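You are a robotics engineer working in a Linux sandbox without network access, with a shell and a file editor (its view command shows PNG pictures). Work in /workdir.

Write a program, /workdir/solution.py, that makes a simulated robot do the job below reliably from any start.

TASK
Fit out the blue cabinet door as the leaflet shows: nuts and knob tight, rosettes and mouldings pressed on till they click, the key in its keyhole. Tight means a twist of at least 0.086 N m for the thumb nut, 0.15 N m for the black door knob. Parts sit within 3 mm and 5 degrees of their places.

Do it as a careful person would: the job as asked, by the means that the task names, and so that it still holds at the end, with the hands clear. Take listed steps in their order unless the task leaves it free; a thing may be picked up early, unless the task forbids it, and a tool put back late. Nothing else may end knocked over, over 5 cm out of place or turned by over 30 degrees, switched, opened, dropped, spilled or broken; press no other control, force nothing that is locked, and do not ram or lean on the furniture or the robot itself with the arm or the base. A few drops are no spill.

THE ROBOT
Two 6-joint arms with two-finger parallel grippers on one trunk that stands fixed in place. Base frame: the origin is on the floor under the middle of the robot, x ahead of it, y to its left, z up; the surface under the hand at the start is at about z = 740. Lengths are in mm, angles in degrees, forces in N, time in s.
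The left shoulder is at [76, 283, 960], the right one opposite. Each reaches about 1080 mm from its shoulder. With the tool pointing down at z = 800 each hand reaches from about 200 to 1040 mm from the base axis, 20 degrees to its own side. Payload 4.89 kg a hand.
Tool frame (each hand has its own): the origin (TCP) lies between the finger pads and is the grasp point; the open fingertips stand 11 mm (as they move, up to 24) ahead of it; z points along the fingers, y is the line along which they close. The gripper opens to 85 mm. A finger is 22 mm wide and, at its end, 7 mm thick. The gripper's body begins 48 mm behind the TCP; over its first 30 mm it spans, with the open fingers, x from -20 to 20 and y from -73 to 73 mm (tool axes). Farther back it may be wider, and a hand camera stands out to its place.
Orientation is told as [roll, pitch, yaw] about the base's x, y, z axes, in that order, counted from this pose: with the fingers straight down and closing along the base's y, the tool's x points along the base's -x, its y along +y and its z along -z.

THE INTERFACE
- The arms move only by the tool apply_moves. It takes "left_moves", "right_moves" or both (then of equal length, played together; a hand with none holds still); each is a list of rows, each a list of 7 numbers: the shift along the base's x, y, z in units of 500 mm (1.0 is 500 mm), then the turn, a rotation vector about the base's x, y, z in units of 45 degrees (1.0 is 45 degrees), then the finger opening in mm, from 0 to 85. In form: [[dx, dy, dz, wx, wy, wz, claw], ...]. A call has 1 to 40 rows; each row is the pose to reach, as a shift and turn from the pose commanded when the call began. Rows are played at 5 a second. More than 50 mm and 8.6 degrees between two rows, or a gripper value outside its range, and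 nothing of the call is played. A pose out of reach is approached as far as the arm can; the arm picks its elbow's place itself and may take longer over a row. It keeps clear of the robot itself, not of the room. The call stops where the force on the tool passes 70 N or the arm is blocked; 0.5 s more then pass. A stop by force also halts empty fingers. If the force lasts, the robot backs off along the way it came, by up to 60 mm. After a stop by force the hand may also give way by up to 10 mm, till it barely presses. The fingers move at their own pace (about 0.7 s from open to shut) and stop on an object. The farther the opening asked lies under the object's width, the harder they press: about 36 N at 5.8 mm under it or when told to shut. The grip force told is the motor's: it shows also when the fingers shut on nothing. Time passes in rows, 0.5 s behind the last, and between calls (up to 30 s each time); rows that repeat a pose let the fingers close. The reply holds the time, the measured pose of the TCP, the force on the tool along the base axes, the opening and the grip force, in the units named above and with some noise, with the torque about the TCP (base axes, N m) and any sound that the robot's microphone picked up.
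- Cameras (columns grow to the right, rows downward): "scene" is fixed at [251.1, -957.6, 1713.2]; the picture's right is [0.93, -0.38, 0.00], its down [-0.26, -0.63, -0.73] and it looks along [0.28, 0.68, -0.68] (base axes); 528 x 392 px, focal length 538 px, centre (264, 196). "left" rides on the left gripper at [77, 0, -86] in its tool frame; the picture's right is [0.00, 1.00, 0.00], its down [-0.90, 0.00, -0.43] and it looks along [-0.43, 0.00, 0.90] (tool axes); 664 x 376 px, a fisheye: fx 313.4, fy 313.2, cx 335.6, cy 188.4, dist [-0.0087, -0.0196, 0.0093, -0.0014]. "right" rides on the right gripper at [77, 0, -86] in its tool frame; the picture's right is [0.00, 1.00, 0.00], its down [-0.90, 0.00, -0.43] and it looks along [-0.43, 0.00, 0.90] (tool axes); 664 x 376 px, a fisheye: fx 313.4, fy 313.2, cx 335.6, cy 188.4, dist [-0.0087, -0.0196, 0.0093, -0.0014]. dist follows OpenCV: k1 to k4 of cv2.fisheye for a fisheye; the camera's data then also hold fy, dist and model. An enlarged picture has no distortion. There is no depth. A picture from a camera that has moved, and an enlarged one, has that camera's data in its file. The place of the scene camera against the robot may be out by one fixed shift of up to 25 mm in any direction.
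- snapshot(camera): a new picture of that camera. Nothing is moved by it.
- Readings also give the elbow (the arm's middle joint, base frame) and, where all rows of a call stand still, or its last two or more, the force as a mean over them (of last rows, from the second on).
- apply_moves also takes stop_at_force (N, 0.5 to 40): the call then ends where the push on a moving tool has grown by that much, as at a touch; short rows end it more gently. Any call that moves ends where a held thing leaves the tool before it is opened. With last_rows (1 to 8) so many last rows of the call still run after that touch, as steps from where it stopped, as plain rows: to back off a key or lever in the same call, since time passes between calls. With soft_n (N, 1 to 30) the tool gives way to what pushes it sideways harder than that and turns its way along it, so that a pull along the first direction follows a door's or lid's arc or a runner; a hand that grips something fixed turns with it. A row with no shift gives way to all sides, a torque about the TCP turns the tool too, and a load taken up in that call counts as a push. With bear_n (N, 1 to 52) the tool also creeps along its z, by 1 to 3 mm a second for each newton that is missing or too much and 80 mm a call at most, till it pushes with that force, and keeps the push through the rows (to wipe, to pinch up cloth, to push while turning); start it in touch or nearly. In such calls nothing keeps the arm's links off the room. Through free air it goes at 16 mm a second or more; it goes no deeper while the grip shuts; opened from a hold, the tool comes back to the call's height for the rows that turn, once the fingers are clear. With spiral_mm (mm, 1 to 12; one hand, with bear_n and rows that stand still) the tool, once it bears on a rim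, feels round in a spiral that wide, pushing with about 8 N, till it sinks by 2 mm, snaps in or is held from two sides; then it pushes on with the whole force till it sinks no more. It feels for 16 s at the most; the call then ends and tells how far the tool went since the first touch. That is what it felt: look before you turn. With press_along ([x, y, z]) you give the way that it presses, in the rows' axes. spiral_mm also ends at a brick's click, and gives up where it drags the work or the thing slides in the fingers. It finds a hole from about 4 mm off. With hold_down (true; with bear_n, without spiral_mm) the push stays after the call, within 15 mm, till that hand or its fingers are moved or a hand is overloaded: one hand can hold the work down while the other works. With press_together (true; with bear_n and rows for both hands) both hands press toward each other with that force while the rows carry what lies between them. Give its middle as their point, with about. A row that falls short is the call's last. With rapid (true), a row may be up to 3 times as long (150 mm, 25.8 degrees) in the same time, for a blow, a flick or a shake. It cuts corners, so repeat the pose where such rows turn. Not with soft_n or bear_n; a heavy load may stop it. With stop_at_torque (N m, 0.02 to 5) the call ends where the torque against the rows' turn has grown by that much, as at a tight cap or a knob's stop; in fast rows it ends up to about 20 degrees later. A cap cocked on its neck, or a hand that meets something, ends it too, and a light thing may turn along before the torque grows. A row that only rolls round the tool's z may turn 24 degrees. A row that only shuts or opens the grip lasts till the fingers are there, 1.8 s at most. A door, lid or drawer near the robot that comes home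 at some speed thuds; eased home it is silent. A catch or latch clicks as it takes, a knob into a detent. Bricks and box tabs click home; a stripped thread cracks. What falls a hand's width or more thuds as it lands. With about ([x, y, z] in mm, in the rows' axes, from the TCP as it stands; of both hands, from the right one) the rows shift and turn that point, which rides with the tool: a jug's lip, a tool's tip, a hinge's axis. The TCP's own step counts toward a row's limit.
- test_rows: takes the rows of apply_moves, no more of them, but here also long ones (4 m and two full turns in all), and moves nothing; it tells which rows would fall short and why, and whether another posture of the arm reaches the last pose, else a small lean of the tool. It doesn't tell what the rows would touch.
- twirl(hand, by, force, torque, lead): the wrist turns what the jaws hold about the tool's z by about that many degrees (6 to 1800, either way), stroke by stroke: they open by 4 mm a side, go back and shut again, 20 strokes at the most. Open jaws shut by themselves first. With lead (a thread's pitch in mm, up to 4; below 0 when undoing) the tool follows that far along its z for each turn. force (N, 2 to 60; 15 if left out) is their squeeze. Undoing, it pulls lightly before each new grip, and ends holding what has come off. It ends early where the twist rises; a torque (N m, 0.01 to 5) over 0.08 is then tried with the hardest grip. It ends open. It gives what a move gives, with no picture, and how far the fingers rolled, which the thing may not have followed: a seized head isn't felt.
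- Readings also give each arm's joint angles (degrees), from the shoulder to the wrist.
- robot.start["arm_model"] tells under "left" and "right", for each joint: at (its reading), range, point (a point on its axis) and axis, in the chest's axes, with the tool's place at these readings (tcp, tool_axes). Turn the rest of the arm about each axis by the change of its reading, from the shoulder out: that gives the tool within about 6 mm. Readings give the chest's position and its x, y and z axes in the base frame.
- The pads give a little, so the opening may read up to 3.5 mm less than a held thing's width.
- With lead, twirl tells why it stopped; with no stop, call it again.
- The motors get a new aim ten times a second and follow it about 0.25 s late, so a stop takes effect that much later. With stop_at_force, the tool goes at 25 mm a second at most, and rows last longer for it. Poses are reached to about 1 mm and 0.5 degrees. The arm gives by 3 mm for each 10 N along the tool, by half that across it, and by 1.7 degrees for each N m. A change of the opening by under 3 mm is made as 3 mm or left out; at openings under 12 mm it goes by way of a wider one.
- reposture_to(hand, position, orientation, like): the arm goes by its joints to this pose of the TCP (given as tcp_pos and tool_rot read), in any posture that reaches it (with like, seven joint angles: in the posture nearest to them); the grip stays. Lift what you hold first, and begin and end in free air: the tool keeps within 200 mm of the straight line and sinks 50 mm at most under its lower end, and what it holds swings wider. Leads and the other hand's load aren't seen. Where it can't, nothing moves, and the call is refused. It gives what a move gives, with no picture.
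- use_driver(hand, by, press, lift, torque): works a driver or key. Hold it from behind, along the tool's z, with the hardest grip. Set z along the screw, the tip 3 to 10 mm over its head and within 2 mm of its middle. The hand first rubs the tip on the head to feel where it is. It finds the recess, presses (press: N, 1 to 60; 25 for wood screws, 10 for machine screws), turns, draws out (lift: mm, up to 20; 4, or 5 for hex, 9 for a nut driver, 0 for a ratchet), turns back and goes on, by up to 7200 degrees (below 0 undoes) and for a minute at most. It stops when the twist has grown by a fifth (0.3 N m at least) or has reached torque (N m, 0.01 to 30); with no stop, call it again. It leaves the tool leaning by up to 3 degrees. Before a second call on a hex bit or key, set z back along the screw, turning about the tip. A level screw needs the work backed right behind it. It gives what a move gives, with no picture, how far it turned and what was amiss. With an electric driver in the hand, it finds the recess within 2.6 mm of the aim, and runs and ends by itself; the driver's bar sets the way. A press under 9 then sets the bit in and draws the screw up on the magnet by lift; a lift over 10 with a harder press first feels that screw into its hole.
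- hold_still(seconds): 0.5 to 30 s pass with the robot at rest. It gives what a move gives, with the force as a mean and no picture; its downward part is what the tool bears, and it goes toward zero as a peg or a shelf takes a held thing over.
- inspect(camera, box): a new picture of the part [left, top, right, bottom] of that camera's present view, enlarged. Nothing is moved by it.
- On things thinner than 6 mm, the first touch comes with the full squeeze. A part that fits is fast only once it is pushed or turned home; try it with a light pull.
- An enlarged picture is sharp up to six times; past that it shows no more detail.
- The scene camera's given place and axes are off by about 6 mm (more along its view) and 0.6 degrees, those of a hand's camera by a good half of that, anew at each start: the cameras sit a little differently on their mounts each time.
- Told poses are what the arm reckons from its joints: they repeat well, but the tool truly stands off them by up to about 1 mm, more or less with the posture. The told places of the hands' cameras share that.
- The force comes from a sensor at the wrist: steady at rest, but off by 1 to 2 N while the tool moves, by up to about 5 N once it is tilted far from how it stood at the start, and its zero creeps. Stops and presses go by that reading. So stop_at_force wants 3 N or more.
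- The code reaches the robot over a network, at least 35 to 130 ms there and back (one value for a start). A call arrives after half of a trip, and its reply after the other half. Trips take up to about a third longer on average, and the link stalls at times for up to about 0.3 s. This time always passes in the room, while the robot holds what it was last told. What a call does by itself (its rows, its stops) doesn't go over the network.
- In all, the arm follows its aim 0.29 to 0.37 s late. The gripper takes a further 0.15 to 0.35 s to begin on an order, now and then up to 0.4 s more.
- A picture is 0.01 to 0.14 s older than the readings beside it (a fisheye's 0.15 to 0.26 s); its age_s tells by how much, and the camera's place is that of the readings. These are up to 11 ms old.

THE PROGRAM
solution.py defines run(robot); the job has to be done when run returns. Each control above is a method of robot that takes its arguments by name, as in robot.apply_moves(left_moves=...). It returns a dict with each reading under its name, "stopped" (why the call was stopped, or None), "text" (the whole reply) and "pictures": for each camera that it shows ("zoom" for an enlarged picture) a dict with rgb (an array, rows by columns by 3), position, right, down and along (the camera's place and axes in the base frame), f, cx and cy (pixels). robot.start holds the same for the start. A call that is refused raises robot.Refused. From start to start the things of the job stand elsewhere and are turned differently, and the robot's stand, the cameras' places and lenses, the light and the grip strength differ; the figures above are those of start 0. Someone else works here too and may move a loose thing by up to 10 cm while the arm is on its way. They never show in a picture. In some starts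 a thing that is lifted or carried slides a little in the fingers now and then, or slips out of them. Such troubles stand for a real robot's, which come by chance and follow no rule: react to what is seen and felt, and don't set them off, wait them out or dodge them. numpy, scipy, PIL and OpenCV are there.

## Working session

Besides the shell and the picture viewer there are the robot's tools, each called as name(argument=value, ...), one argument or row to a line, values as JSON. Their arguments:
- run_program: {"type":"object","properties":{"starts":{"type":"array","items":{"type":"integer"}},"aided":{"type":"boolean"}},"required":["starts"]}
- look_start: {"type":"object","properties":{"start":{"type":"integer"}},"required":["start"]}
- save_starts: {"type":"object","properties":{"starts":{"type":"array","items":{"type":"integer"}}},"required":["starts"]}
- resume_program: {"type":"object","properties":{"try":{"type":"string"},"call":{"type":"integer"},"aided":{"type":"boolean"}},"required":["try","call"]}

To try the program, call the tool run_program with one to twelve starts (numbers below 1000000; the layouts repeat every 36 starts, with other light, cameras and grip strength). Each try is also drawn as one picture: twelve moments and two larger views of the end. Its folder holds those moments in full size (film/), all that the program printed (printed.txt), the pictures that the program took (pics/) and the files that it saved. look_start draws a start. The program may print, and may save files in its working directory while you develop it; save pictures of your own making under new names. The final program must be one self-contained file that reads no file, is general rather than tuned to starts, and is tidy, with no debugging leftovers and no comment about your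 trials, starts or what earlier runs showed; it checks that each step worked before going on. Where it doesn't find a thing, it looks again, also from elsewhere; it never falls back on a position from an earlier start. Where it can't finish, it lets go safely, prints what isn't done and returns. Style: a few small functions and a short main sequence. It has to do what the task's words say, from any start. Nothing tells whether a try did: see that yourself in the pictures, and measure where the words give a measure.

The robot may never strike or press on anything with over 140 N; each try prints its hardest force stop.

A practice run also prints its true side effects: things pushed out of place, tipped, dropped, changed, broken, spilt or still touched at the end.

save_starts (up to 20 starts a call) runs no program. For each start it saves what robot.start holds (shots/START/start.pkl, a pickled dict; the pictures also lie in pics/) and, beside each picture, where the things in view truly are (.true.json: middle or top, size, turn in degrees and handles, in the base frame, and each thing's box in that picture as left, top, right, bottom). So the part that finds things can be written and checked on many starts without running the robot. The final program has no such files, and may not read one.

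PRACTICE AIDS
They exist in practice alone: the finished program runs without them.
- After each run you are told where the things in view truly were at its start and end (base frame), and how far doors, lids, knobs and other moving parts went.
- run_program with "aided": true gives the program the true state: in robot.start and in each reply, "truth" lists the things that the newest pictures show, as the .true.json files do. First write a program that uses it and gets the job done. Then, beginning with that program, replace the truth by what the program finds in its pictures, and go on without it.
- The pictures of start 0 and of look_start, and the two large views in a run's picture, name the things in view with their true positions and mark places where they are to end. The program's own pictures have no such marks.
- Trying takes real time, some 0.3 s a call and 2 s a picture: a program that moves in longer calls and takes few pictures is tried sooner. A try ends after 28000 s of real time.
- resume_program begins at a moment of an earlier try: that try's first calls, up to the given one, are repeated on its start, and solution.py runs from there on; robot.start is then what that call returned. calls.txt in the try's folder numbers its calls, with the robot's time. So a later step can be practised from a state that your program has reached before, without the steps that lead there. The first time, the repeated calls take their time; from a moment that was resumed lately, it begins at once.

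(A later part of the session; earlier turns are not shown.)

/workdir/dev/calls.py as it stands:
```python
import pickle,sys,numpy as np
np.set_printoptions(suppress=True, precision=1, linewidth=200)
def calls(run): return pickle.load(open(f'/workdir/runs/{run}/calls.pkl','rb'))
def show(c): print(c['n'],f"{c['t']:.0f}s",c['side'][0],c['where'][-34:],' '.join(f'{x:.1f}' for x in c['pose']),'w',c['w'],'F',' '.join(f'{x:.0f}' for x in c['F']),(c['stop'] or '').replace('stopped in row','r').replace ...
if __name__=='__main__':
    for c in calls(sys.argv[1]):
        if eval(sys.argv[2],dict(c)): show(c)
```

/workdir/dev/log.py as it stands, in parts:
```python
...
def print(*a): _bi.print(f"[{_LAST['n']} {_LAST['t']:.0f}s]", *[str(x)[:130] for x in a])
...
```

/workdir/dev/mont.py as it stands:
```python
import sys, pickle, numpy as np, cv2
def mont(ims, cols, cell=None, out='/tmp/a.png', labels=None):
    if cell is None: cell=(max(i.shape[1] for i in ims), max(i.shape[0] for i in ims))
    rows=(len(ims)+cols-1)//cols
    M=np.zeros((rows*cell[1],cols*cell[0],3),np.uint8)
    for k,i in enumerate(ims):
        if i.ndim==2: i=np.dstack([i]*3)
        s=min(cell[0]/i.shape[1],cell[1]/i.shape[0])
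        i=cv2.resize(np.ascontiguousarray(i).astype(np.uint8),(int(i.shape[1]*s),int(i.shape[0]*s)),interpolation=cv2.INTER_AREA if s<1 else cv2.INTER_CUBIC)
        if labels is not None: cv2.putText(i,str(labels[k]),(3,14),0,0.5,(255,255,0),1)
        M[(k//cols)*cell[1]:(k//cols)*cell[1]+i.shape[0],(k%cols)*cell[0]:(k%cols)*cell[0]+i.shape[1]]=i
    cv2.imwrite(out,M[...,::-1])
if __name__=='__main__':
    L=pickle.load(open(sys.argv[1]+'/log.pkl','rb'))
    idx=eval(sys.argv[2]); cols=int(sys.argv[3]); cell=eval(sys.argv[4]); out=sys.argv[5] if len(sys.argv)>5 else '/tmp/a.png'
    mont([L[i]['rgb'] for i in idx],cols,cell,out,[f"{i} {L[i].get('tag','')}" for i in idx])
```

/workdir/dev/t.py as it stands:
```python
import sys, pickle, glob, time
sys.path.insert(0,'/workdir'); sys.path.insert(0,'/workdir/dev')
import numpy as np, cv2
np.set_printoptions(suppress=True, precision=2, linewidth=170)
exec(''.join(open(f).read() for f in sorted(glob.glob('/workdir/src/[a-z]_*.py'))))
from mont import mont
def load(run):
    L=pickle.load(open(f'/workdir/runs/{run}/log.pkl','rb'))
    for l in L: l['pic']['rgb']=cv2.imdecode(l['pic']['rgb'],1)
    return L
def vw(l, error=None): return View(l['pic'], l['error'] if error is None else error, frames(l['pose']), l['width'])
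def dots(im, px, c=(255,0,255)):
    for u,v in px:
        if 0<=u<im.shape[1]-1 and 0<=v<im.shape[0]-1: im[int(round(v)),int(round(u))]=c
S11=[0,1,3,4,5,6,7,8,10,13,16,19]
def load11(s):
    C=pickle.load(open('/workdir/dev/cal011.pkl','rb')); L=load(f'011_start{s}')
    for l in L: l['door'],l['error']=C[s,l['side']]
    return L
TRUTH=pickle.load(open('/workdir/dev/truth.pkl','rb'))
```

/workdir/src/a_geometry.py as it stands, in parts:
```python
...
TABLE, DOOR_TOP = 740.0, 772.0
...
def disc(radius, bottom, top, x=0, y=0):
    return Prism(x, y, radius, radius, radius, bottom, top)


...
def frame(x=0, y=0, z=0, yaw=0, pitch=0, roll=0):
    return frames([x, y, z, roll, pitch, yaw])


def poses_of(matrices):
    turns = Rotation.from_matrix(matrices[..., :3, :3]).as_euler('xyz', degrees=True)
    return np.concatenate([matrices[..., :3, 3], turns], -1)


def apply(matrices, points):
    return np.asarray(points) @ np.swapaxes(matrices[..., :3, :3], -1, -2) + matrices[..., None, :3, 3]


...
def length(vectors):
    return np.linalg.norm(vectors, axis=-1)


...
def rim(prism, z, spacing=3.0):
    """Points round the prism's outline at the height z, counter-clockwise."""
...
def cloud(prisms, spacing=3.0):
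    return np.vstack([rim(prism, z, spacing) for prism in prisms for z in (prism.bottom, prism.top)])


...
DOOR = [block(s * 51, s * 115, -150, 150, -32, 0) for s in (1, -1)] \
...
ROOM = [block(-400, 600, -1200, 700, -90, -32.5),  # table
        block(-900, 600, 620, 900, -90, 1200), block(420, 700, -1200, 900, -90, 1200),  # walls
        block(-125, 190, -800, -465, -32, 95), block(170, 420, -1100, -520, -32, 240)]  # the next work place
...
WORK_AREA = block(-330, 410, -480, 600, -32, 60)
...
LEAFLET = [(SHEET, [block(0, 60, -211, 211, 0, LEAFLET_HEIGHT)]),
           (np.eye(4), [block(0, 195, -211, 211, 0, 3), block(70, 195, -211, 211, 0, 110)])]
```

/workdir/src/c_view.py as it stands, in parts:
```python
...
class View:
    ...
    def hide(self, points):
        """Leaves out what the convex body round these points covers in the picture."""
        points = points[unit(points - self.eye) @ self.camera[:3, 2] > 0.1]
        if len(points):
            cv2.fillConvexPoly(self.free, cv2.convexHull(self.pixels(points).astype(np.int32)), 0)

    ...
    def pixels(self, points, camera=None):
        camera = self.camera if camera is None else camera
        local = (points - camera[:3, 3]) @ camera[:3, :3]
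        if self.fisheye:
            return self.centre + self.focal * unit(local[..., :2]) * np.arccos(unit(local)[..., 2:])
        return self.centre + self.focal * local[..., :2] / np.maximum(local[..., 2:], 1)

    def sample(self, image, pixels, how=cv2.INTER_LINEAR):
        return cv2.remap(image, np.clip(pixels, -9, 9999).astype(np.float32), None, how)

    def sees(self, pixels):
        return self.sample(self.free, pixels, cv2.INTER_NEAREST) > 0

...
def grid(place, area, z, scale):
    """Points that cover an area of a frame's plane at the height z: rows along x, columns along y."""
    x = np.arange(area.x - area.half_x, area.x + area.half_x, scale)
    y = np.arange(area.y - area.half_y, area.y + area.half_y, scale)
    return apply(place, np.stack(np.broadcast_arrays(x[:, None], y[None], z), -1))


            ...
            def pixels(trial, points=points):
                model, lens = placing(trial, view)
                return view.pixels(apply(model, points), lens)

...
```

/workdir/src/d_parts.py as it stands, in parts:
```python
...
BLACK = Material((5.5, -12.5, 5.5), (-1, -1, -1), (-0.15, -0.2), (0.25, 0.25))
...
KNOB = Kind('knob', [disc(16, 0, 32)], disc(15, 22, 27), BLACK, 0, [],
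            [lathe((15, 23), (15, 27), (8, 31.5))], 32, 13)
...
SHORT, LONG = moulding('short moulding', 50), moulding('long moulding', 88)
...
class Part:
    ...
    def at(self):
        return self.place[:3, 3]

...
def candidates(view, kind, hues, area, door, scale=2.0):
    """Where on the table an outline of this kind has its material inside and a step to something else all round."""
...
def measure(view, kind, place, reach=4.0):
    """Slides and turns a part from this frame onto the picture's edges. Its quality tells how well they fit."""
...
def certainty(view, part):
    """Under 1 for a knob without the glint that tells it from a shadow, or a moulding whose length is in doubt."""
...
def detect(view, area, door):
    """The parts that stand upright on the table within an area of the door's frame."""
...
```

```bash
cd /workdir; python dev/calls.py 019_start11 "535<n<582 and 'picture' not in where" | cut -c1-150; cd dev; python - <<'E'
from t import *
L=load('019_start11')
ls=[l for l in L if 535<l['n']<582]
for l in ls: print(l['n'],l['tag'][-30:],l['plan'] and (poses_of(l['plan'][1]).round(1),poses_of(l['plan'][2]).round(1)), [(t['centre'],t['yaw']) for t in l['truth'] if 'long' in t['name']])
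mont([l['pic']['rgb'] for l in ls],4,(380,380),labels=[str(l['n']) for l in ls])
E
```

```text
536 1676s r nstall/install/release/let_go/stay 670.4 -141.6 796.2 0.1 -0.2 -0.2 w 24.0 F 0 1 4  
537 1677s r nce/install/install/release/let_go 669.5 -141.0 801.9 0.1 -0.2 -0.2 w 24.0 F -2 1 2  
538 1679s r nce/install/install/release/let_go 669.6 -141.4 858.2 0.1 -0.2 -0.2 w 24.0 F -0 1 2  
541 1683s r fit/advance/aim/go 769.1 -323.1 854.1 0.2 -0.1 76.5 w 85.2 F -1 1 3  
544 1686s r /install/install/take/descend/stay 769.3 -323.0 854.1 0.2 -0.1 76.5 w 23.6 F -1 1 3  
545 1687s r vance/install/install/take/descend 769.1 -322.9 815.8 -0.1 0.0 76.5 w 23.6 F -0 0 3  
546 1690s r vance/install/install/take/descend 769.0 -322.7 782.4 -0.2 0.0 76.5 w 23.6 F -0 0 3  
547 1692s r vance/install/install/take/descend 768.5 -322.6 766.0 -0.2 0.0 76.5 w 23.6 F -1 1 2  
548 1694s r /advance/install/install/take/stay 768.6 -322.6 766.1 -0.2 0.0 76.5 w 18.0 F -1 1 2  
549 1695s r fit/advance/install/install/take 768.2 -322.3 853.9 -0.1 0.0 76.5 w 18.0 F -0 1 1  
550 1697s r t/advance/install/install/carry/go 733.9 -39.2 854.5 0.2 -0.1 89.7 w 18.0 F -1 1 2  
551 1698s r fit/advance/install/install/carry 734.4 -40.4 825.5 0.0 0.0 90.2 w 18.0 F -1 0 2  
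554 1701s r vance/install/install/set_on/lower 734.7 -40.5 818.9 -0.1 0.0 89.7 w 18.0 F -0 1 2  
555 1702s r vance/install/install/set_on/lower 734.1 -39.5 809.9 -0.1 0.5 89.8 w 18.0 F -0 -1 5  
556 1705s r vance/install/install/set_on/lower 733.9 -39.9 801.8 0.0 0.3 89.9 w 18.0 F -1 1 3 r 10 (right hand): TOUCH 
557 1722s r dvance/install/install/set_on/stay 733.9 -39.0 801.1 0.0 -0.1 89.3 w 18.0 F -0 4 6  ['the right tool went since the first touch: [0.1, 0.7
558 1725s r fit/advance/install/install/stay 734.5 -38.8 797.9 -0.2 0.1 89.9 w 18.0 F -7 -0 32  
559 1728s r nstall/install/release/let_go/stay 734.7 -38.8 797.7 -0.2 0.1 89.9 w 24.5 F -1 1 2  
560 1730s r nce/install/install/release/let_go 734.2 -39.8 802.0 0.2 -0.1 89.9 w 24.5 F -1 1 2  
561 1731s r nce/install/install/release/let_go 734.0 -39.9 858.7 0.2 -0.1 89.9 w 24.5 F -1 0 2  
562 1734s r ll/install/<genexpr>/press_home/go 734.3 -39.7 864.9 0.0 0.1 0.0 w 0.0 F -1 0 2  
563 1737s r install/<genexpr>/press_home/lower 734.3 -39.6 825.1 0.0 0.1 0.0 w 0.0 F -1 1 2  
564 1738s r install/<genexpr>/press_home/lower 734.5 -39.7 816.4 0.0 0.1 0.0 w 0.0 F -1 1 3  
565 1740s r install/<genexpr>/press_home/lower 734.5 -39.6 812.3 0.0 0.1 0.0 w 0.0 F -1 1 3 r 7 (right hand): TOUCH 
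566 1743s r /install/<genexpr>/press_home/stay 734.5 -39.5 811.8 -0.2 -0.2 0.0 w 0.0 F -9 -3 34  
567 1744s r l/<genexpr>/press_home/let_go/stay 734.6 -39.5 811.8 -0.2 -0.2 -0.1 w 0.0 F -9 -3 34  
568 1746s r nstall/<genexpr>/press_home/let_go 734.0 -39.5 815.3 0.0 0.1 0.0 w 0.0 F -0 1 2  
569 1747s r nstall/<genexpr>/press_home/let_go 733.8 -39.7 858.1 0.0 0.1 0.0 w 0.0 F -1 1 2  
570 1748s r ll/install/<genexpr>/press_home/go 734.1 -39.7 865.1 0.0 0.1 0.0 w 0.0 F -1 0 2  
571 1750s r install/<genexpr>/press_home/lower 734.2 -39.5 825.1 0.0 0.1 0.0 w 0.0 F -0 1 3  
572 1752s r install/<genexpr>/press_home/lower 734.2 -39.6 816.3 0.0 0.1 0.0 w 0.0 F -1 0 3  
573 1754s r install/<genexpr>/press_home/lower 734.2 -39.4 812.5 0.0 0.1 0.0 w 0.0 F -0 1 3 r 7 (right hand): TOUCH 
574 1757s r /install/<genexpr>/press_home/stay 734.4 -39.4 811.8 -0.3 -0.5 0.0 w 0.0 F -13 -5 49  
575 1758s r l/<genexpr>/press_home/let_go/stay 734.5 -39.3 811.8 -0.3 -0.6 -0.1 w 0.0 F -13 -4 49  
576 1760s r nstall/<genexpr>/press_home/let_go 734.7 -39.4 812.3 0.1 -0.2 -0.1 w 0.0 F -2 2 13  
577 1761s r nstall/<genexpr>/press_home/let_go 734.8 -40.1 853.4 0.0 -0.1 0.0 w 0.0 F -1 0 2  
580 1765s r fit/advance/aim/go 702.2 -318.8 853.5 0.1 -0.3 80.8 w 85.2 F -0 1 1  
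540 fit/advance/install (array([ 470.2,  -40.2,  740. ,    0. ,    0. , -179.8]), array([  0.,   0.,  26.,   0.,   0., 180.])) [([694.0, -373.0, 746.0], -99.0), ([768.0, -323.0, 746.0], -104.0)]
543 fit/advance/aim (array([ 768.9, -322.7,  740. ,    0. ,    0. ,   76.5]), array([ 0.,  0., 26.,  0.,  0.,  0.])) [([694.0, -373.0, 746.0], -99.0), ([768.0, -323.0, 746.0], -104.0)]
553 dvance/install/install/line_up (array([ 768.9, -322.6,  740. ,    0. ,    0. ,   76.4]), array([-0. ,  0. , 26.1,  0. ,  0. ,  0. ])) [([694.0, -373.0, 746.0], -99.0), ([735.0, -108.0, 806.0], -90.0)]
579 fit/advance/install (array([ 768.9, -322.6,  740. ,    0. ,    0. ,   76.4]), array([ 0.,  0., 26.,  0.,  0.,  0.])) [([694.0, -373.0, 746.0], -99.0), ([735.0, -106.0, 790.0], -91.0)]
```

View /tmp/a.png

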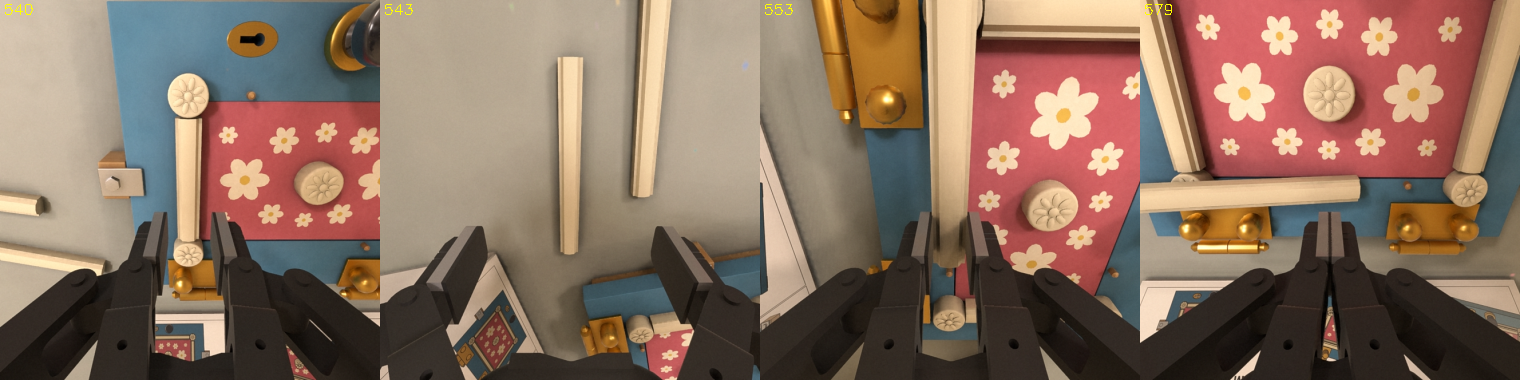

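```bash
cd /workdir/dev; cat > slips.py <<'E'
from t import *
from calls import calls
def slips(run):
    C=calls(run); L=None; out=[]
    for i,c in enumerate(C):
        if c['stop'] and 'left the tool' in c['stop']:
            L=L or load(run)
            g=[d for d in C[:i] if d['where'].endswith('take/stay')][-1]
            b=[l for l in L if l['n']>c['n']][0]; a=[l for l in L if l['n']<c['n']][-1]
            name=c['plan'][0]; key={'knob':'door knob'}.get(name,name)
            T=sorted([t for t in b['truth'] if key in t['name']],key=lambda t:length(np.array(t['centre'][:2])-c['pose'][:2]))[:1]
            print(run,c['n'],name,c['where'][-16:],f"dt {c['t']-g['t']:.1f} from",g['pose'][:2].round(),'hand',c['pose'].round(),'w',g['w'],'->',[(t['centre'],t['yaw'],t['tilt']) for t in T],'door',b['door'][:2,3].round(),c['extra'])
            out.append(b['pic']['rgb'])
    return out
if __name__=='__main__':
    ims=[]
    for r in sys.argv[1:]:
        for d in sorted(glob.glob(f'/workdir/runs/{r}_start*')): ims+=slips(d.split('/')[-1])
    mont(ims,4,(380,380))
E
python slips.py 019; python calls.py 019_start12 "640<n<660" | cut -c1-150
```

```text
019_start0 527 long moulding install/carry/go dt 2.8 from [788. -24.] hand [652.  -1. 853.  -0.   0.  83.] w 18.0 -> [([684.0, -40.0, 779.0], 90.0, 0)] door [620. -40.] []
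019_start14 100 hinge all/set_on/lower dt 9.1 from [602.  10.] hand [742.  95. 817.  -0.   0. -90.] w 11.7 -> [([761.0, 85.0, 746.0], -91.0, 0)] door [620.  11.] []
019_start15 196 thumb nut all/install/take dt 1.5 from [735. -26.] hand [734. -26. 858.   0.  -0.  -0.] w 18.0 -> [([743.0, -41.0, 749.0], -112.0, 90)] door [721. -40.] []
019_start15 211 thumb nut all/install/take dt 1.4 from [744. -42.] hand [744. -42. 857.  -0.   0.   0.] w 18.0 -> [([747.0, -32.0, 749.0], -62.0, 86)] door [721. -40.] []
019_start15 341 knob all/install/take dt 1.6 from [512. 108.] hand [512. 108. 865.  -0.  -0.   0.] w 31.1 -> [([490.0, 165.0, 756.0], -119.0, 180)] door [719. -39.] []
019_start15 663 long moulding ut_down/carry/go dt 12.1 from [ 836. -339.] hand [ 836. -340.  853.    0.   -0.   84.] w 18.0 -> [([771.0, -352.0, 746.0], -84.0, 0)] door [721. -40.] []
019_start18 116 hinge ut_down/carry/go dt 4.8 from [802. 455.] hand [462. -58. 858.  -0. -40.   0.] w 12.0 -> [([499.0, 45.0, 742.0], 179.0, 168)] door [671. -41.] ['heard: thud']
641 1722s l fit/advance/aim/go 669.3 414.2 898.5 -0.3 4.9 -73.4 w 85.2 F -1 1 -0  
642 1723s l fit/advance/aim/picture/stay 669.2 414.1 898.9 -0.1 4.9 -73.3 w 85.2 F -0 0 0  
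644 1726s l fit/advance/orient_key/look_at/go 581.9 389.2 880.6 0.0 -0.3 16.4 w 85.2 F -0 1 0  
645 1727s l ce/orient_key/look_at/picture/stay 581.9 389.3 879.8 0.0 -0.2 16.3 w 85.2 F -0 0 0  
647 1731s l fit/advance/aim/go 668.7 413.5 899.1 0.4 5.1 -73.5 w 85.2 F -0 0 -1  
648 1732s l fit/advance/aim/picture/stay 668.6 413.6 898.7 0.2 5.1 -73.5 w 85.2 F -0 0 -0  
650 1736s l fit/advance/orient_key/look_at/go 581.7 389.3 880.1 0.0 -0.1 16.5 w 85.2 F 1 1 -0  
651 1737s l ce/orient_key/look_at/picture/stay 582.1 389.2 879.7 0.0 0.0 16.3 w 85.2 F 0 1 -0  
653 1740s l fit/advance/aim/go 669.0 413.6 899.0 -0.2 4.9 -73.4 w 85.2 F 0 1 -0  
654 1741s l fit/advance/aim/picture/stay 669.0 413.7 898.9 -0.2 4.9 -73.2 w 85.2 F 0 1 -0  
656 1744s l fit/advance/orient_key/look_at/go 581.7 390.0 880.3 0.2 -0.1 16.2 w 85.2 F 0 1 -1  
657 1745s l ce/orient_key/look_at/picture/stay 581.8 389.9 880.2 0.2 0.1 16.1 w 85.2 F 0 1 -0  
659 1749s l fit/advance/aim/go 668.8 414.3 898.2 -0.4 5.1 -73.5 w 85.2 F -0 0 -0  
```

View /tmp/a.png

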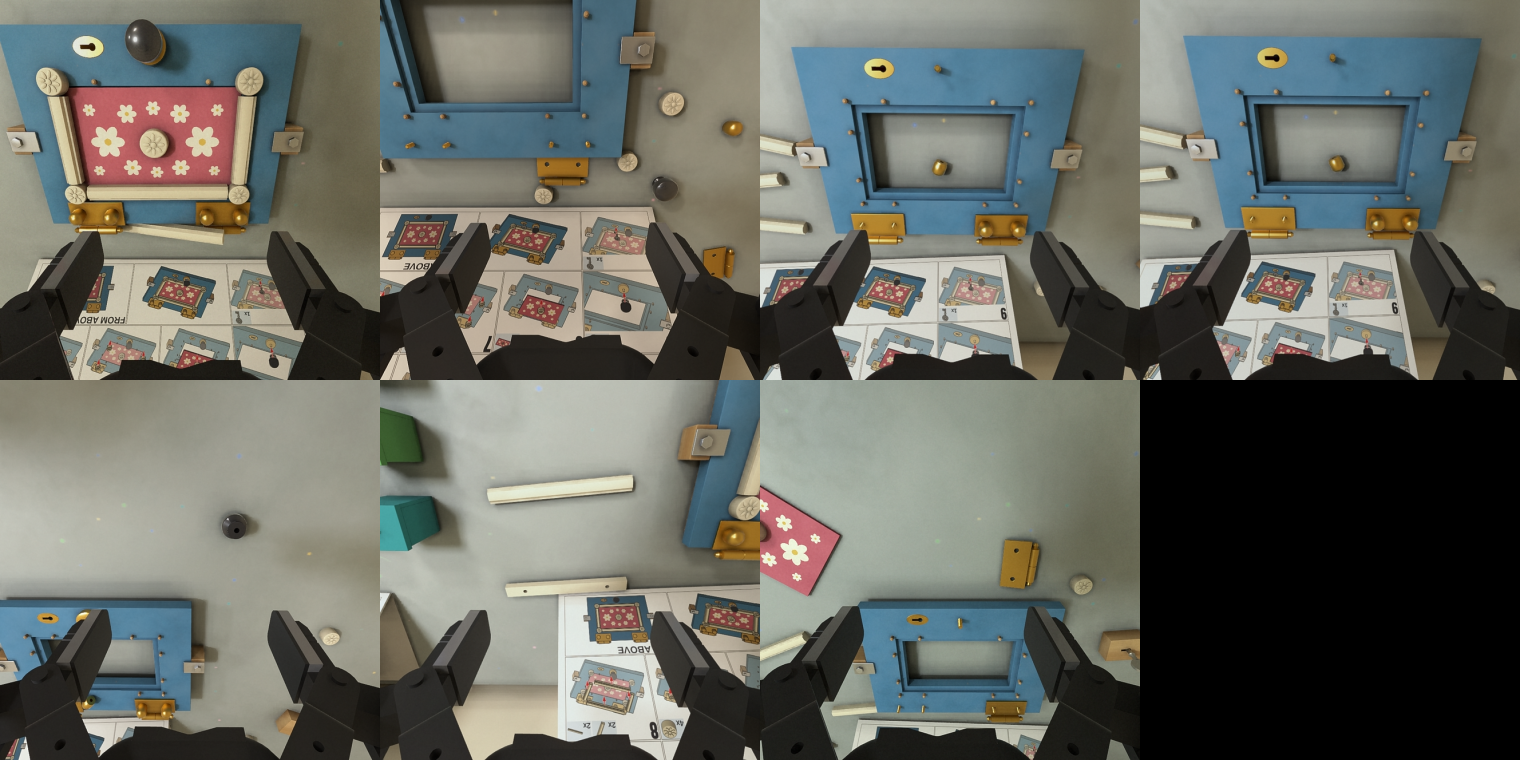

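```bash
cd /workdir/dev; python - <<'E'
from t import *
from calls import calls
L=load('019_start14')
print('leaflet',poses_of(L[30]['leaflet']).round())
for l in L:
    if l['n']>100 and l['tag'].endswith('aim'): print(l['n'],l['tag'][-18:],l['plan'][0],poses_of(l['plan'][1])[[0,1,5]].round(),'grip',poses_of(l['plan'][2]).round(),'->',poses_of(l['plan'][3])[[0,1,5]].round())
print([(k,poses_of(p)[[0,1,5]].round().tolist(),round(float(q),2)) for k,p,q in L[-1]['seen'] if k=='hinge'])
ims=[L[-1]['pic']['rgb']]
L=load('019_start12')
for l in L[-4:]: print(l['n'],l['tag'][-18:],[(k,poses_of(p).round(1).tolist(),round(float(q),2)) for k,p,q in l['seen']])
ims+=[l['pic']['rgb'] for l in L[-2:]]
L=load('019_start7')
ims+=[l['pic']['rgb'] for l in L if 'look_in_window' in l['tag']][:2]
L=load('019_start4')
c=[l for l in L if 'search' in l['tag'] and (lambda px: 30<px.min() and px.max()<l['pic']['rgb'].shape[0]-30)(vw(l).pixels(np.array([[1023,304,765.]])))]
print(len(c), c[0]['pic']['rgb'].shape)
ims+=[l['pic']['rgb'] for l in sorted(c,key=lambda l:length(vw(l).eye-[1023,304,765]))[:3]]
mont(ims,4,(380,380))
E
```

```text
leaflet [822.  11. 740.   0.   0.   0.]
109 fit/advance/aim hinge [940. 353.  13.] grip [ 0. 18. 28.  0.  0.  0.] -> [723.  96. -90.]
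123 fit/advance/aim hinge [876. 350.  14.] grip [ 0. 18. 28.  0.  0.  0.] -> [723.  96. -90.]
144 make_reachable/aim rosette [799.  58.   0.] grip [ 5.  0. 27.  0.  0.  0.] -> [445.  61.   0.]
161 make_reachable/aim rosette [748. 174.   0.] grip [ 0.  0. 27.  0.  0. 30.] -> [395.  86. -45.]
178 make_reachable/aim knob [785. 228.   0.] grip [ 0.  0. 36.  0.  0.  0.] -> [420. 136.   0.]
195 make_reachable/aim rosette [674. 221.   0.] grip [ 0.  0. 27.  0.  0.  0.] -> [345.  61.   0.]
212 make_reachable/aim thumb nut [704. 305.   0.] grip [ 0.  0. 29.  0.  0.  0.] -> [470.  11.   0.]
230 make_reachable/aim backplate [542. 224.   0.] grip [ 0.  0. 24.  0.  0.  0.] -> [469. 186.   0.]
248 make_reachable/aim rosette [538. 282.   0.] grip [ 0.  0. 27.  0.  0.  0.] -> [370. 161.   0.]
266 make_reachable/aim thumb nut [470.  11.   0.] grip [ 0.  0. 29.  0.  0.  0.] -> [470. -14.   0.]
283 make_reachable/aim thumb nut [470. -14.   0.] grip [ 0.  0. 29.  0.  0.  0.] -> [470.  11.   0.]
300 make_reachable/aim thumb nut [470.  11.   0.] grip [ 0.  0. 29.  0.  0.  0.] -> [470. -14.   0.]
317 make_reachable/aim thumb nut [470. -14.   0.] grip [ 0.  0. 29.  0.  0.  0.] -> [470.  11.   0.]
334 make_reachable/aim thumb nut [470.  11.   0.] grip [ 0.  0. 29.  0.  0.  0.] -> [470. -14.   0.]
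351 make_reachable/aim thumb nut [470. -14.   0.] grip [ 0.  0. 29.  0.  0.  0.] -> [470.  11.   0.]
368 make_reachable/aim thumb nut [470.  11.   0.] grip [ 0.  0. 29.  0.  0.  0.] -> [470. -14.   0.]
385 make_reachable/aim thumb nut [470. -14.   0.] grip [ 0.  0. 29.  0.  0.  0.] -> [470.  11.   0.]
402 make_reachable/aim thumb nut [470.  11.   0.] grip [ 0.  0. 29.  0.  0.  0.] -> [470. -14.   0.]
419 make_reachable/aim thumb nut [470. -14.   0.] grip [ 0.  0. 29.  0.  0.  0.] -> [470.  11.   0.]
436 make_reachable/aim thumb nut [470.  11.   0.] grip [ 0.  0. 29.  0.  0.  0.] -> [470. -14.   0.]
453 make_reachable/aim thumb nut [470. -14.   0.] grip [ 0.  0. 29.  0.  0.  0.] -> [470.  11.   0.]
470 make_reachable/aim thumb nut [470.  11.   0.] grip [ 0.  0. 29.  0.  0.  0.] -> [470. -14.   0.]
487 make_reachable/aim thumb nut [470. -14.   0.] grip [ 0.  0. 29.  0.  0.  0.] -> [470.  11.   0.]
504 make_reachable/aim thumb nut [470.  11.   0.] grip [ 0.  0. 29.  0.  0.  0.] -> [470. -14.   0.]
521 make_reachable/aim thumb nut [470. -14.   0.] grip [ 0.  0. 29.  0.  0.  0.] -> [470.  11.   0.]
538 make_reachable/aim thumb nut [470.  11.   0.] grip [ 0.  0. 29.  0.  0.  0.] -> [470. -14.   0.]
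[('hinge', [761.0, 86.0, -91.0], 0.68)]
712 orient_key/look_at [('key', [667.9, 414.9, 740.0, 0.0, 0.0, 106.5], 0.7), ('short moulding', [754.0, 38.8, 740.0, 0.0, 0.0, 89.8], 0.44)]
715 fit/advance/aim [('short moulding', [754.0, 38.8, 740.0, 0.0, 0.0, 89.8], 0.44)]
718 orient_key/look_at [('key', [667.9, 414.8, 740.0, 0.0, 0.0, 106.5], 0.7), ('short moulding', [754.0, 38.8, 740.0, 0.0, 0.0, 89.8], 0.44)]
721 fit/advance/aim [('short moulding', [754.0, 38.8, 740.0, 0.0, 0.0, 89.8], 0.44)]
19 (664, 664, 3)
```

View /tmp/a.png

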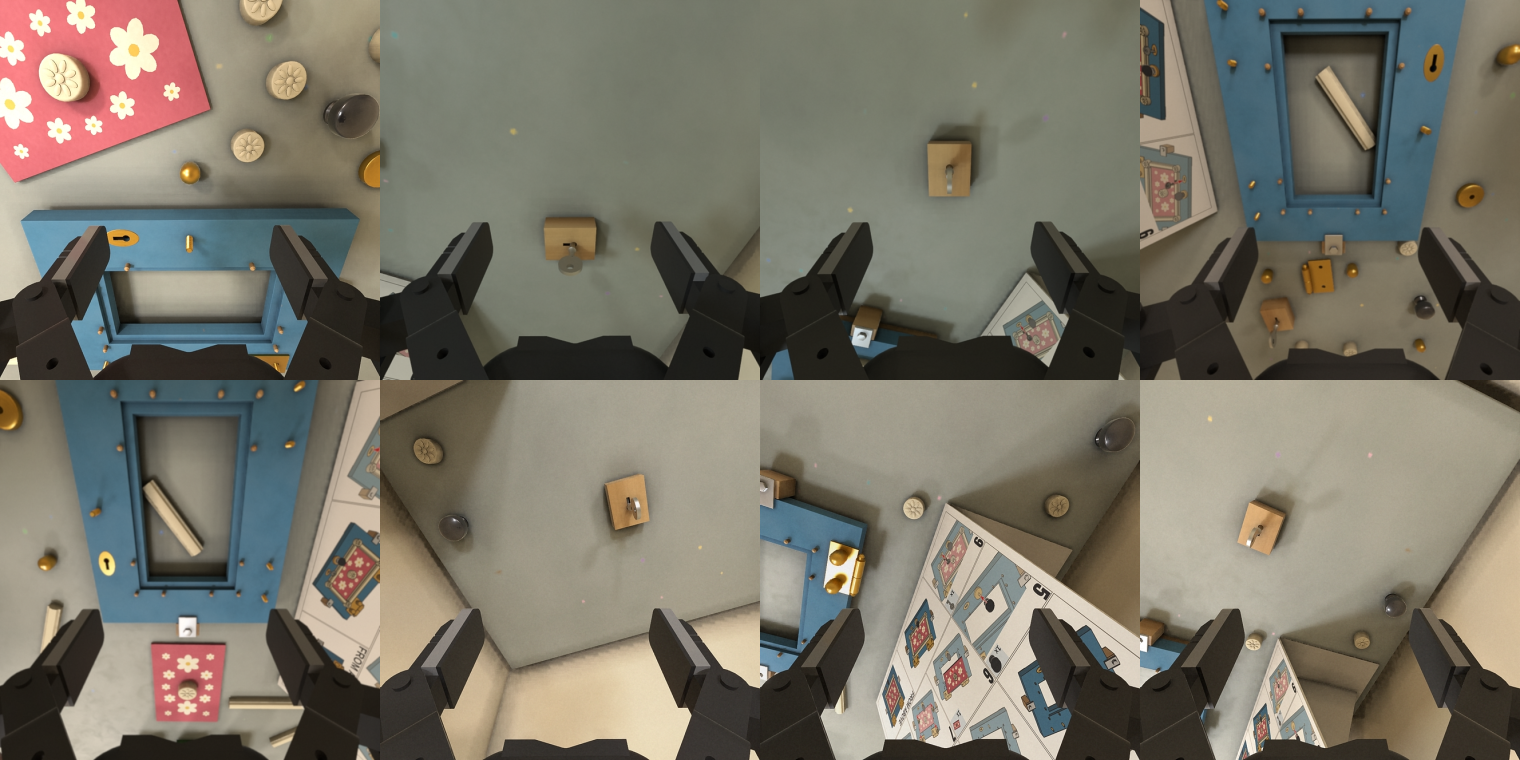

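```bash
cd /workdir/dev; cat > dbg.py <<'E'
from t import *
def prep(l):
    v=vw(l)
    for prism in DOOR[:6]+ROOM[3:]: v.hide(apply(l['door'],cloud([prism],10)))
    if l['leaflet'] is not None:
        for place,prisms in LEAFLET: v.hide(apply(l['leaflet']@place,cloud(prisms,10)))
    return v
def hues_of(v,door):
    hues=v.logs[...,:2]-v.logs[...,1:]; table=v.pixels(grid(door,WORK_AREA,TABLE-DOOR_TOP,6))
    return hues-np.median(v.sample(hues,table)[v.sees(table)],0)
E
python - <<'E'
from dbg import *
L=load('019_start7')
for l in [l for l in L if 'look_in_window' in l['tag']][:2]:
    v=prep(l); h=hues_of(v,l['door'])
    for k in (SHORT,LONG):
        for r in candidates(v,k,h,WORK_AREA,l['door']):
            m=measure(v,k,r.place); print(k.name,poses_of(r.place).round(),round(r.quality,2),poses_of(m.place).round(),round(m.quality,2),certainty(v,m))
    print([(p.kind.name,p.at.round(),round(p.quality,2)) for p in detect(v,WORK_AREA,l['door'])])
L=load('019_start4')
c=[l for l in L if (lambda px: 30<px.min() and px.max()<634)(vw(l).pixels(np.array([[1023,304,765.]])))]
for l in sorted(c,key=lambda l:length(vw(l).eye-[1023,304,765]))[:6]:
    v=prep(l); h=hues_of(v,l['door']); px=v.pixels(np.array([[[1023,304,768.],[1023+8,304,766],[1023-8,304,766],[1023,304+8,766],[1023,304-8,766]]]))
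    print(l['n'],v.sees(px)[0].all(),v.sample(h,px)[0].mean(0),v.sample(v.rgb,px)[0].mean(0),[(r.at.round(),round(r.quality,2),round(measure(v,KNOB,r.place).quality,2),certainty(v,r)) for r in candidates(v,KNOB,h,WORK_AREA,l['door'])])
E
```

```text
short moulding [604. -58. 740.   0.   0. 124.] 1.0 [604. -56. 740.   0.   0. 126.] 0.91 0.5
short moulding [616. -74. 740.   0.   0. 136.] 0.76 [616. -72. 740.   0.   0. 126.] 0.66 0.5
short moulding [584. -72. 740.   0.   0.  88.] 0.59 [584. -74. 740.   0.   0.  90.] 0.18 0.5
short moulding [622. -92. 740.   0.   0. 152.] 0.41 [619. -87. 740.   0.   0. 153.] 0.05 0.8
long moulding [582. -26. 740.   0.   0. 125.] 0.57 [582. -25. 740.   0.   0. 126.] 0.86 0.5
long moulding [594. -46. 740.   0.   0. 129.] 0.55 [595. -44. 740.   0.   0. 126.] 0.65 1
long moulding [636. -98. 740.   0.   0. 129.] 0.45 [632. -95. 740.   0.   0. 126.] 0.63 0.5
long moulding [ 654. -104.  740.    0.    0.  152.] 0.37 [ 648. -100.  740.    0.    0.  151.] 0.06 0.5
[('backplate', array([433.,  56., 740.]), np.float64(0.98)), ('hinge', array([645., 207., 740.]), np.float64(0.74)), ('long moulding', array([595., -44., 740.]), np.float64(0.6)), ('thumb nut', array([590., 188., 740.]), np.float64(0.89)), ('thumb nut', array([729., 200., 740.]), np.float64(0.67)), ('rosette', array([509., 139., 740.]), np.float64(0.55)), ('thumb nut', array([ 437., -110.,  740.]), np.float64(0.65)), ('key', array([721., 265., 740.]), np.float64(0.26))]
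short moulding [606. -57. 740.   0.   0. 124.] 1.01 [604. -55. 740.   0.   0. 126.] 0.72 0.5
short moulding [616. -73. 740.   0.   0. 136.] 0.8 [613. -70. 740.   0.   0. 131.] 0.21 0.5
short moulding [582. -62. 740.   0.   0.  96.] 0.51 [582. -58. 740.   0.   0.  94.] 0.15 0.5
short moulding [ 586. -108.  740.    0.    0.   20.] 0.4 [ 588. -106.  740.    0.    0.   21.] 0.12 0.8
short moulding [628. -97. 740.   0.   0. 176.] 0.4 [ 627. -101.  740.    0.    0. -180.] 0.45 0.8
long moulding [582. -26. 740.   0.   0. 125.] 0.57 [582. -25. 740.   0.   0. 126.] 0.71 0.5
long moulding [592. -46. 740.   0.   0. 132.] 0.53 [594. -42. 740.   0.   0. 126.] 0.56 1
long moulding [636. -95. 740.   0.   0. 132.] 0.49 [632. -94. 740.   0.   0. 126.] 0.56 1
long moulding [624. -35. 740.   0.   0. 118.] 0.44 [622. -35. 740.   0.   0. 121.] 0.06 1
long moulding [ 654. -101.  740.    0.    0.  152.] 0.37 [ 652. -102.  740.    0.    0.  149.] 0.08 0.5
long moulding [618. -89. 740.   0.   0. 118.] 0.36 [622. -88. 740.   0.   0. 122.] 0.22 1
[('panel', array([ 620., -348.,  740.]), np.float64(0.62)), ('long moulding', array([594., -42., 740.]), np.float64(0.55)), ('backplate', array([432.,  56., 740.]), np.float64(0.68)), ('thumb nut', array([ 436., -112.,  740.]), np.float64(0.73)), ('long moulding', array([622., -35., 740.]), np.float64(0.25))]
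394 True [0.07 0.03] [67.8 60.  50.4] []
419 True [0.09 0.05] [70.8 62.6 52.6] []
439 True [0.08 0.03] [77.2 68.4 58. ] []
349 True [0.07 0.04] [76.2 67.4 56. ] []
329 False [ 0.04 -0.01] [101.8  94.4  85.4] []
374 True [0.09 0.08] [79.6 69.  55.4] []
```

```bash
cd /workdir/dev; python - <<'E'
from dbg import *
L=load('019_start4')
ims=[]
for l in [l for l in L if l['n'] in (394,419,439,349)]:
    v=prep(l); h=hues_of(v,l['door']); px=v.pixels(np.array([[1023,304,765.]]))[0]
    im=v.rgb.copy(); dots(im,v.pixels(apply(frame(1023,304,740),rim(disc(16,0,0),25,1))))
    u,w=px.astype(int); s=np.s_[max(w-70,0):w+70,max(u-70,0):u+70]
    lv=v.logs@np.float32(BLACK.step)
    ims+=[im[s],np.dstack([np.clip(128+(lv[s]-np.median(lv[s]))*80,0,255).astype(np.uint8)]*3)]
    print(l['n'],l['pose'],[(t['name'],t['centre']) for t in l['truth'] if 'door knob' in t['name']])
mont(ims,4,(280,280))
E
```

```text
349 [870.5 368.7 970.3   0.   -0.1  -0.4] [('black door knob', [1023.0, 304.0, 756.0])]
394 [884.1 349.7 970.2   0.1   0.2  69.9] [('black door knob', [1023.0, 304.0, 756.0])]
419 [883.1 148.4 970.1  -0.1  -0.1 -70.1] [('black door knob', [1023.0, 304.0, 756.0])]
439 [883.7 387.7 970.2   0.    0.1 -70. ] [('black door knob', [1023.0, 304.0, 756.0])]
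```

View /tmp/a.png

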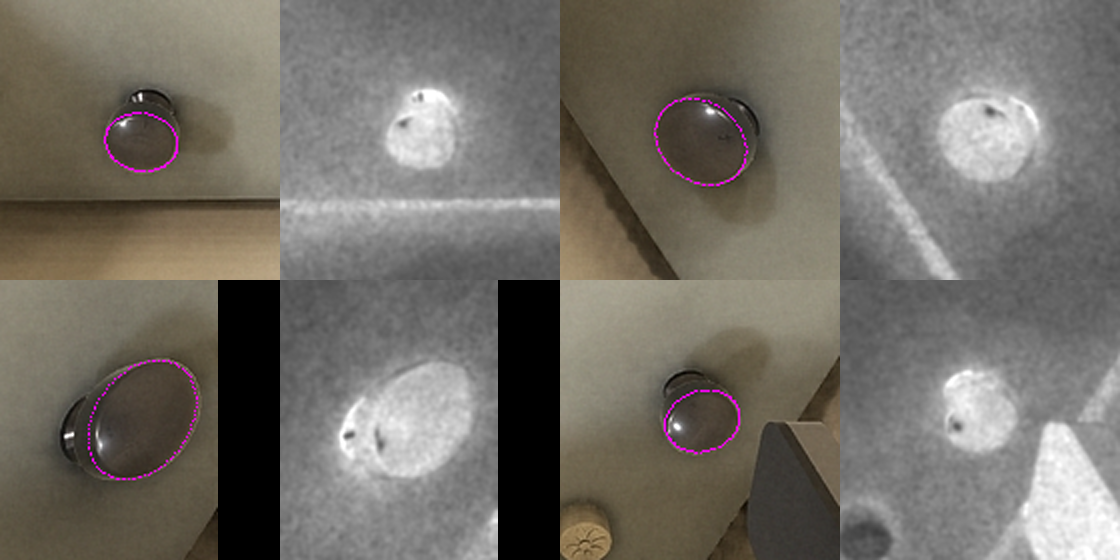

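```bash
cd /workdir/dev; cat v.py; python - <<'E'
from t import *
ims=[];lab=[];sizes={}
for d in sorted(glob.glob('/workdir/runs/017_start*')):
    L=load(d.split('/')[-1]); done=set()
    for l in L[24:]:
        v=None
        for t in l['truth'] or []:
            if t['tilt']<3: sizes[t['name']]=t['size']
            key=(t['name'],tuple(np.round(np.array(t['centre'])/4)))
            if t['tilt']>20 and 'look_at' in l['tag'] and key not in done and 'long' not in t['name'] and 'short' not in t['name']:
                v=v or vw(l); c=np.array(t['centre'],float); px=v.pixels(c[None])[0]; r=int(v.focal*(22 if 'nut' in t['name'] or 'ros' in t['name'] else 45 if 'key' in t['name'] or 'hinge' in t['name'] else 28)/length(c-v.eye))
                if r<px.min() and px.max()<664-r and length(c-v.eye)<330 and v.sees(px[None,None])[0,0]:
                    done.add(key); u,w=px.astype(int); ims.append(cv2.resize(v.rgb[w-r:w+r,u-r:u+r],(150,150),interpolation=cv2.INTER_CUBIC)); lab.append(f"{t['name'].split()[-1][:5]} {t['tilt']} z{t['centre'][2]:.0f}")
o=np.argsort(lab); mont([ims[i] for i in o],10,(150,150),labels=[lab[i] for i in o]); print(sizes, t)
E
```

```text
from t import *
K={k.name:k for k in KINDS}
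def crop(v,F,k,half,size=300,extra=(),at=None):
    loops=[apply(F,k.outline(apply(inverse(F),[v.eye])[0])[:,0])] if k else [F[None,:3,3]]
    px=v.pixels(np.vstack(loops)); c=px.mean(0) if at is None else v.pixels(np.array([at]))[0]; h=half*v.focal/length(v.eye-F[:3,3]); sc=size/2/h
    M=np.array([[sc,0,size/2-c[0]*sc],[0,sc,size/2-c[1]*sc]]); im=cv2.warpAffine(v.rgb,M,(size,size),flags=cv2.INTER_CUBIC); dots(im,px*sc+M[:,2])
    for e in extra: dots(im,v.pixels(e)*sc+M[:,2],(0,255,0))
    return im
{'brass hinge': [72.0, 48.0, 12.0], 'knob backplate': [34.0, 34.0, 9.0], 'stencilled panel': [195.0, 119.0, 18.0], 'thumb nut': [18.0, 18.0, 20.0], 'black door knob': [32.0, 32.0, 32.0], 'carved rosette': [26.0, 26.0, 16.0], 'long moulding': [176.0, 18.0, 13.0]} {'name': 'long moulding', 'centre': [500.0, -311.0, 746.0], 'size': [176.0, 18.0, 13.0], 'yaw': 139.0, 'tilt': 0, 'foot_top_z': [740.0, 753.0]}
```

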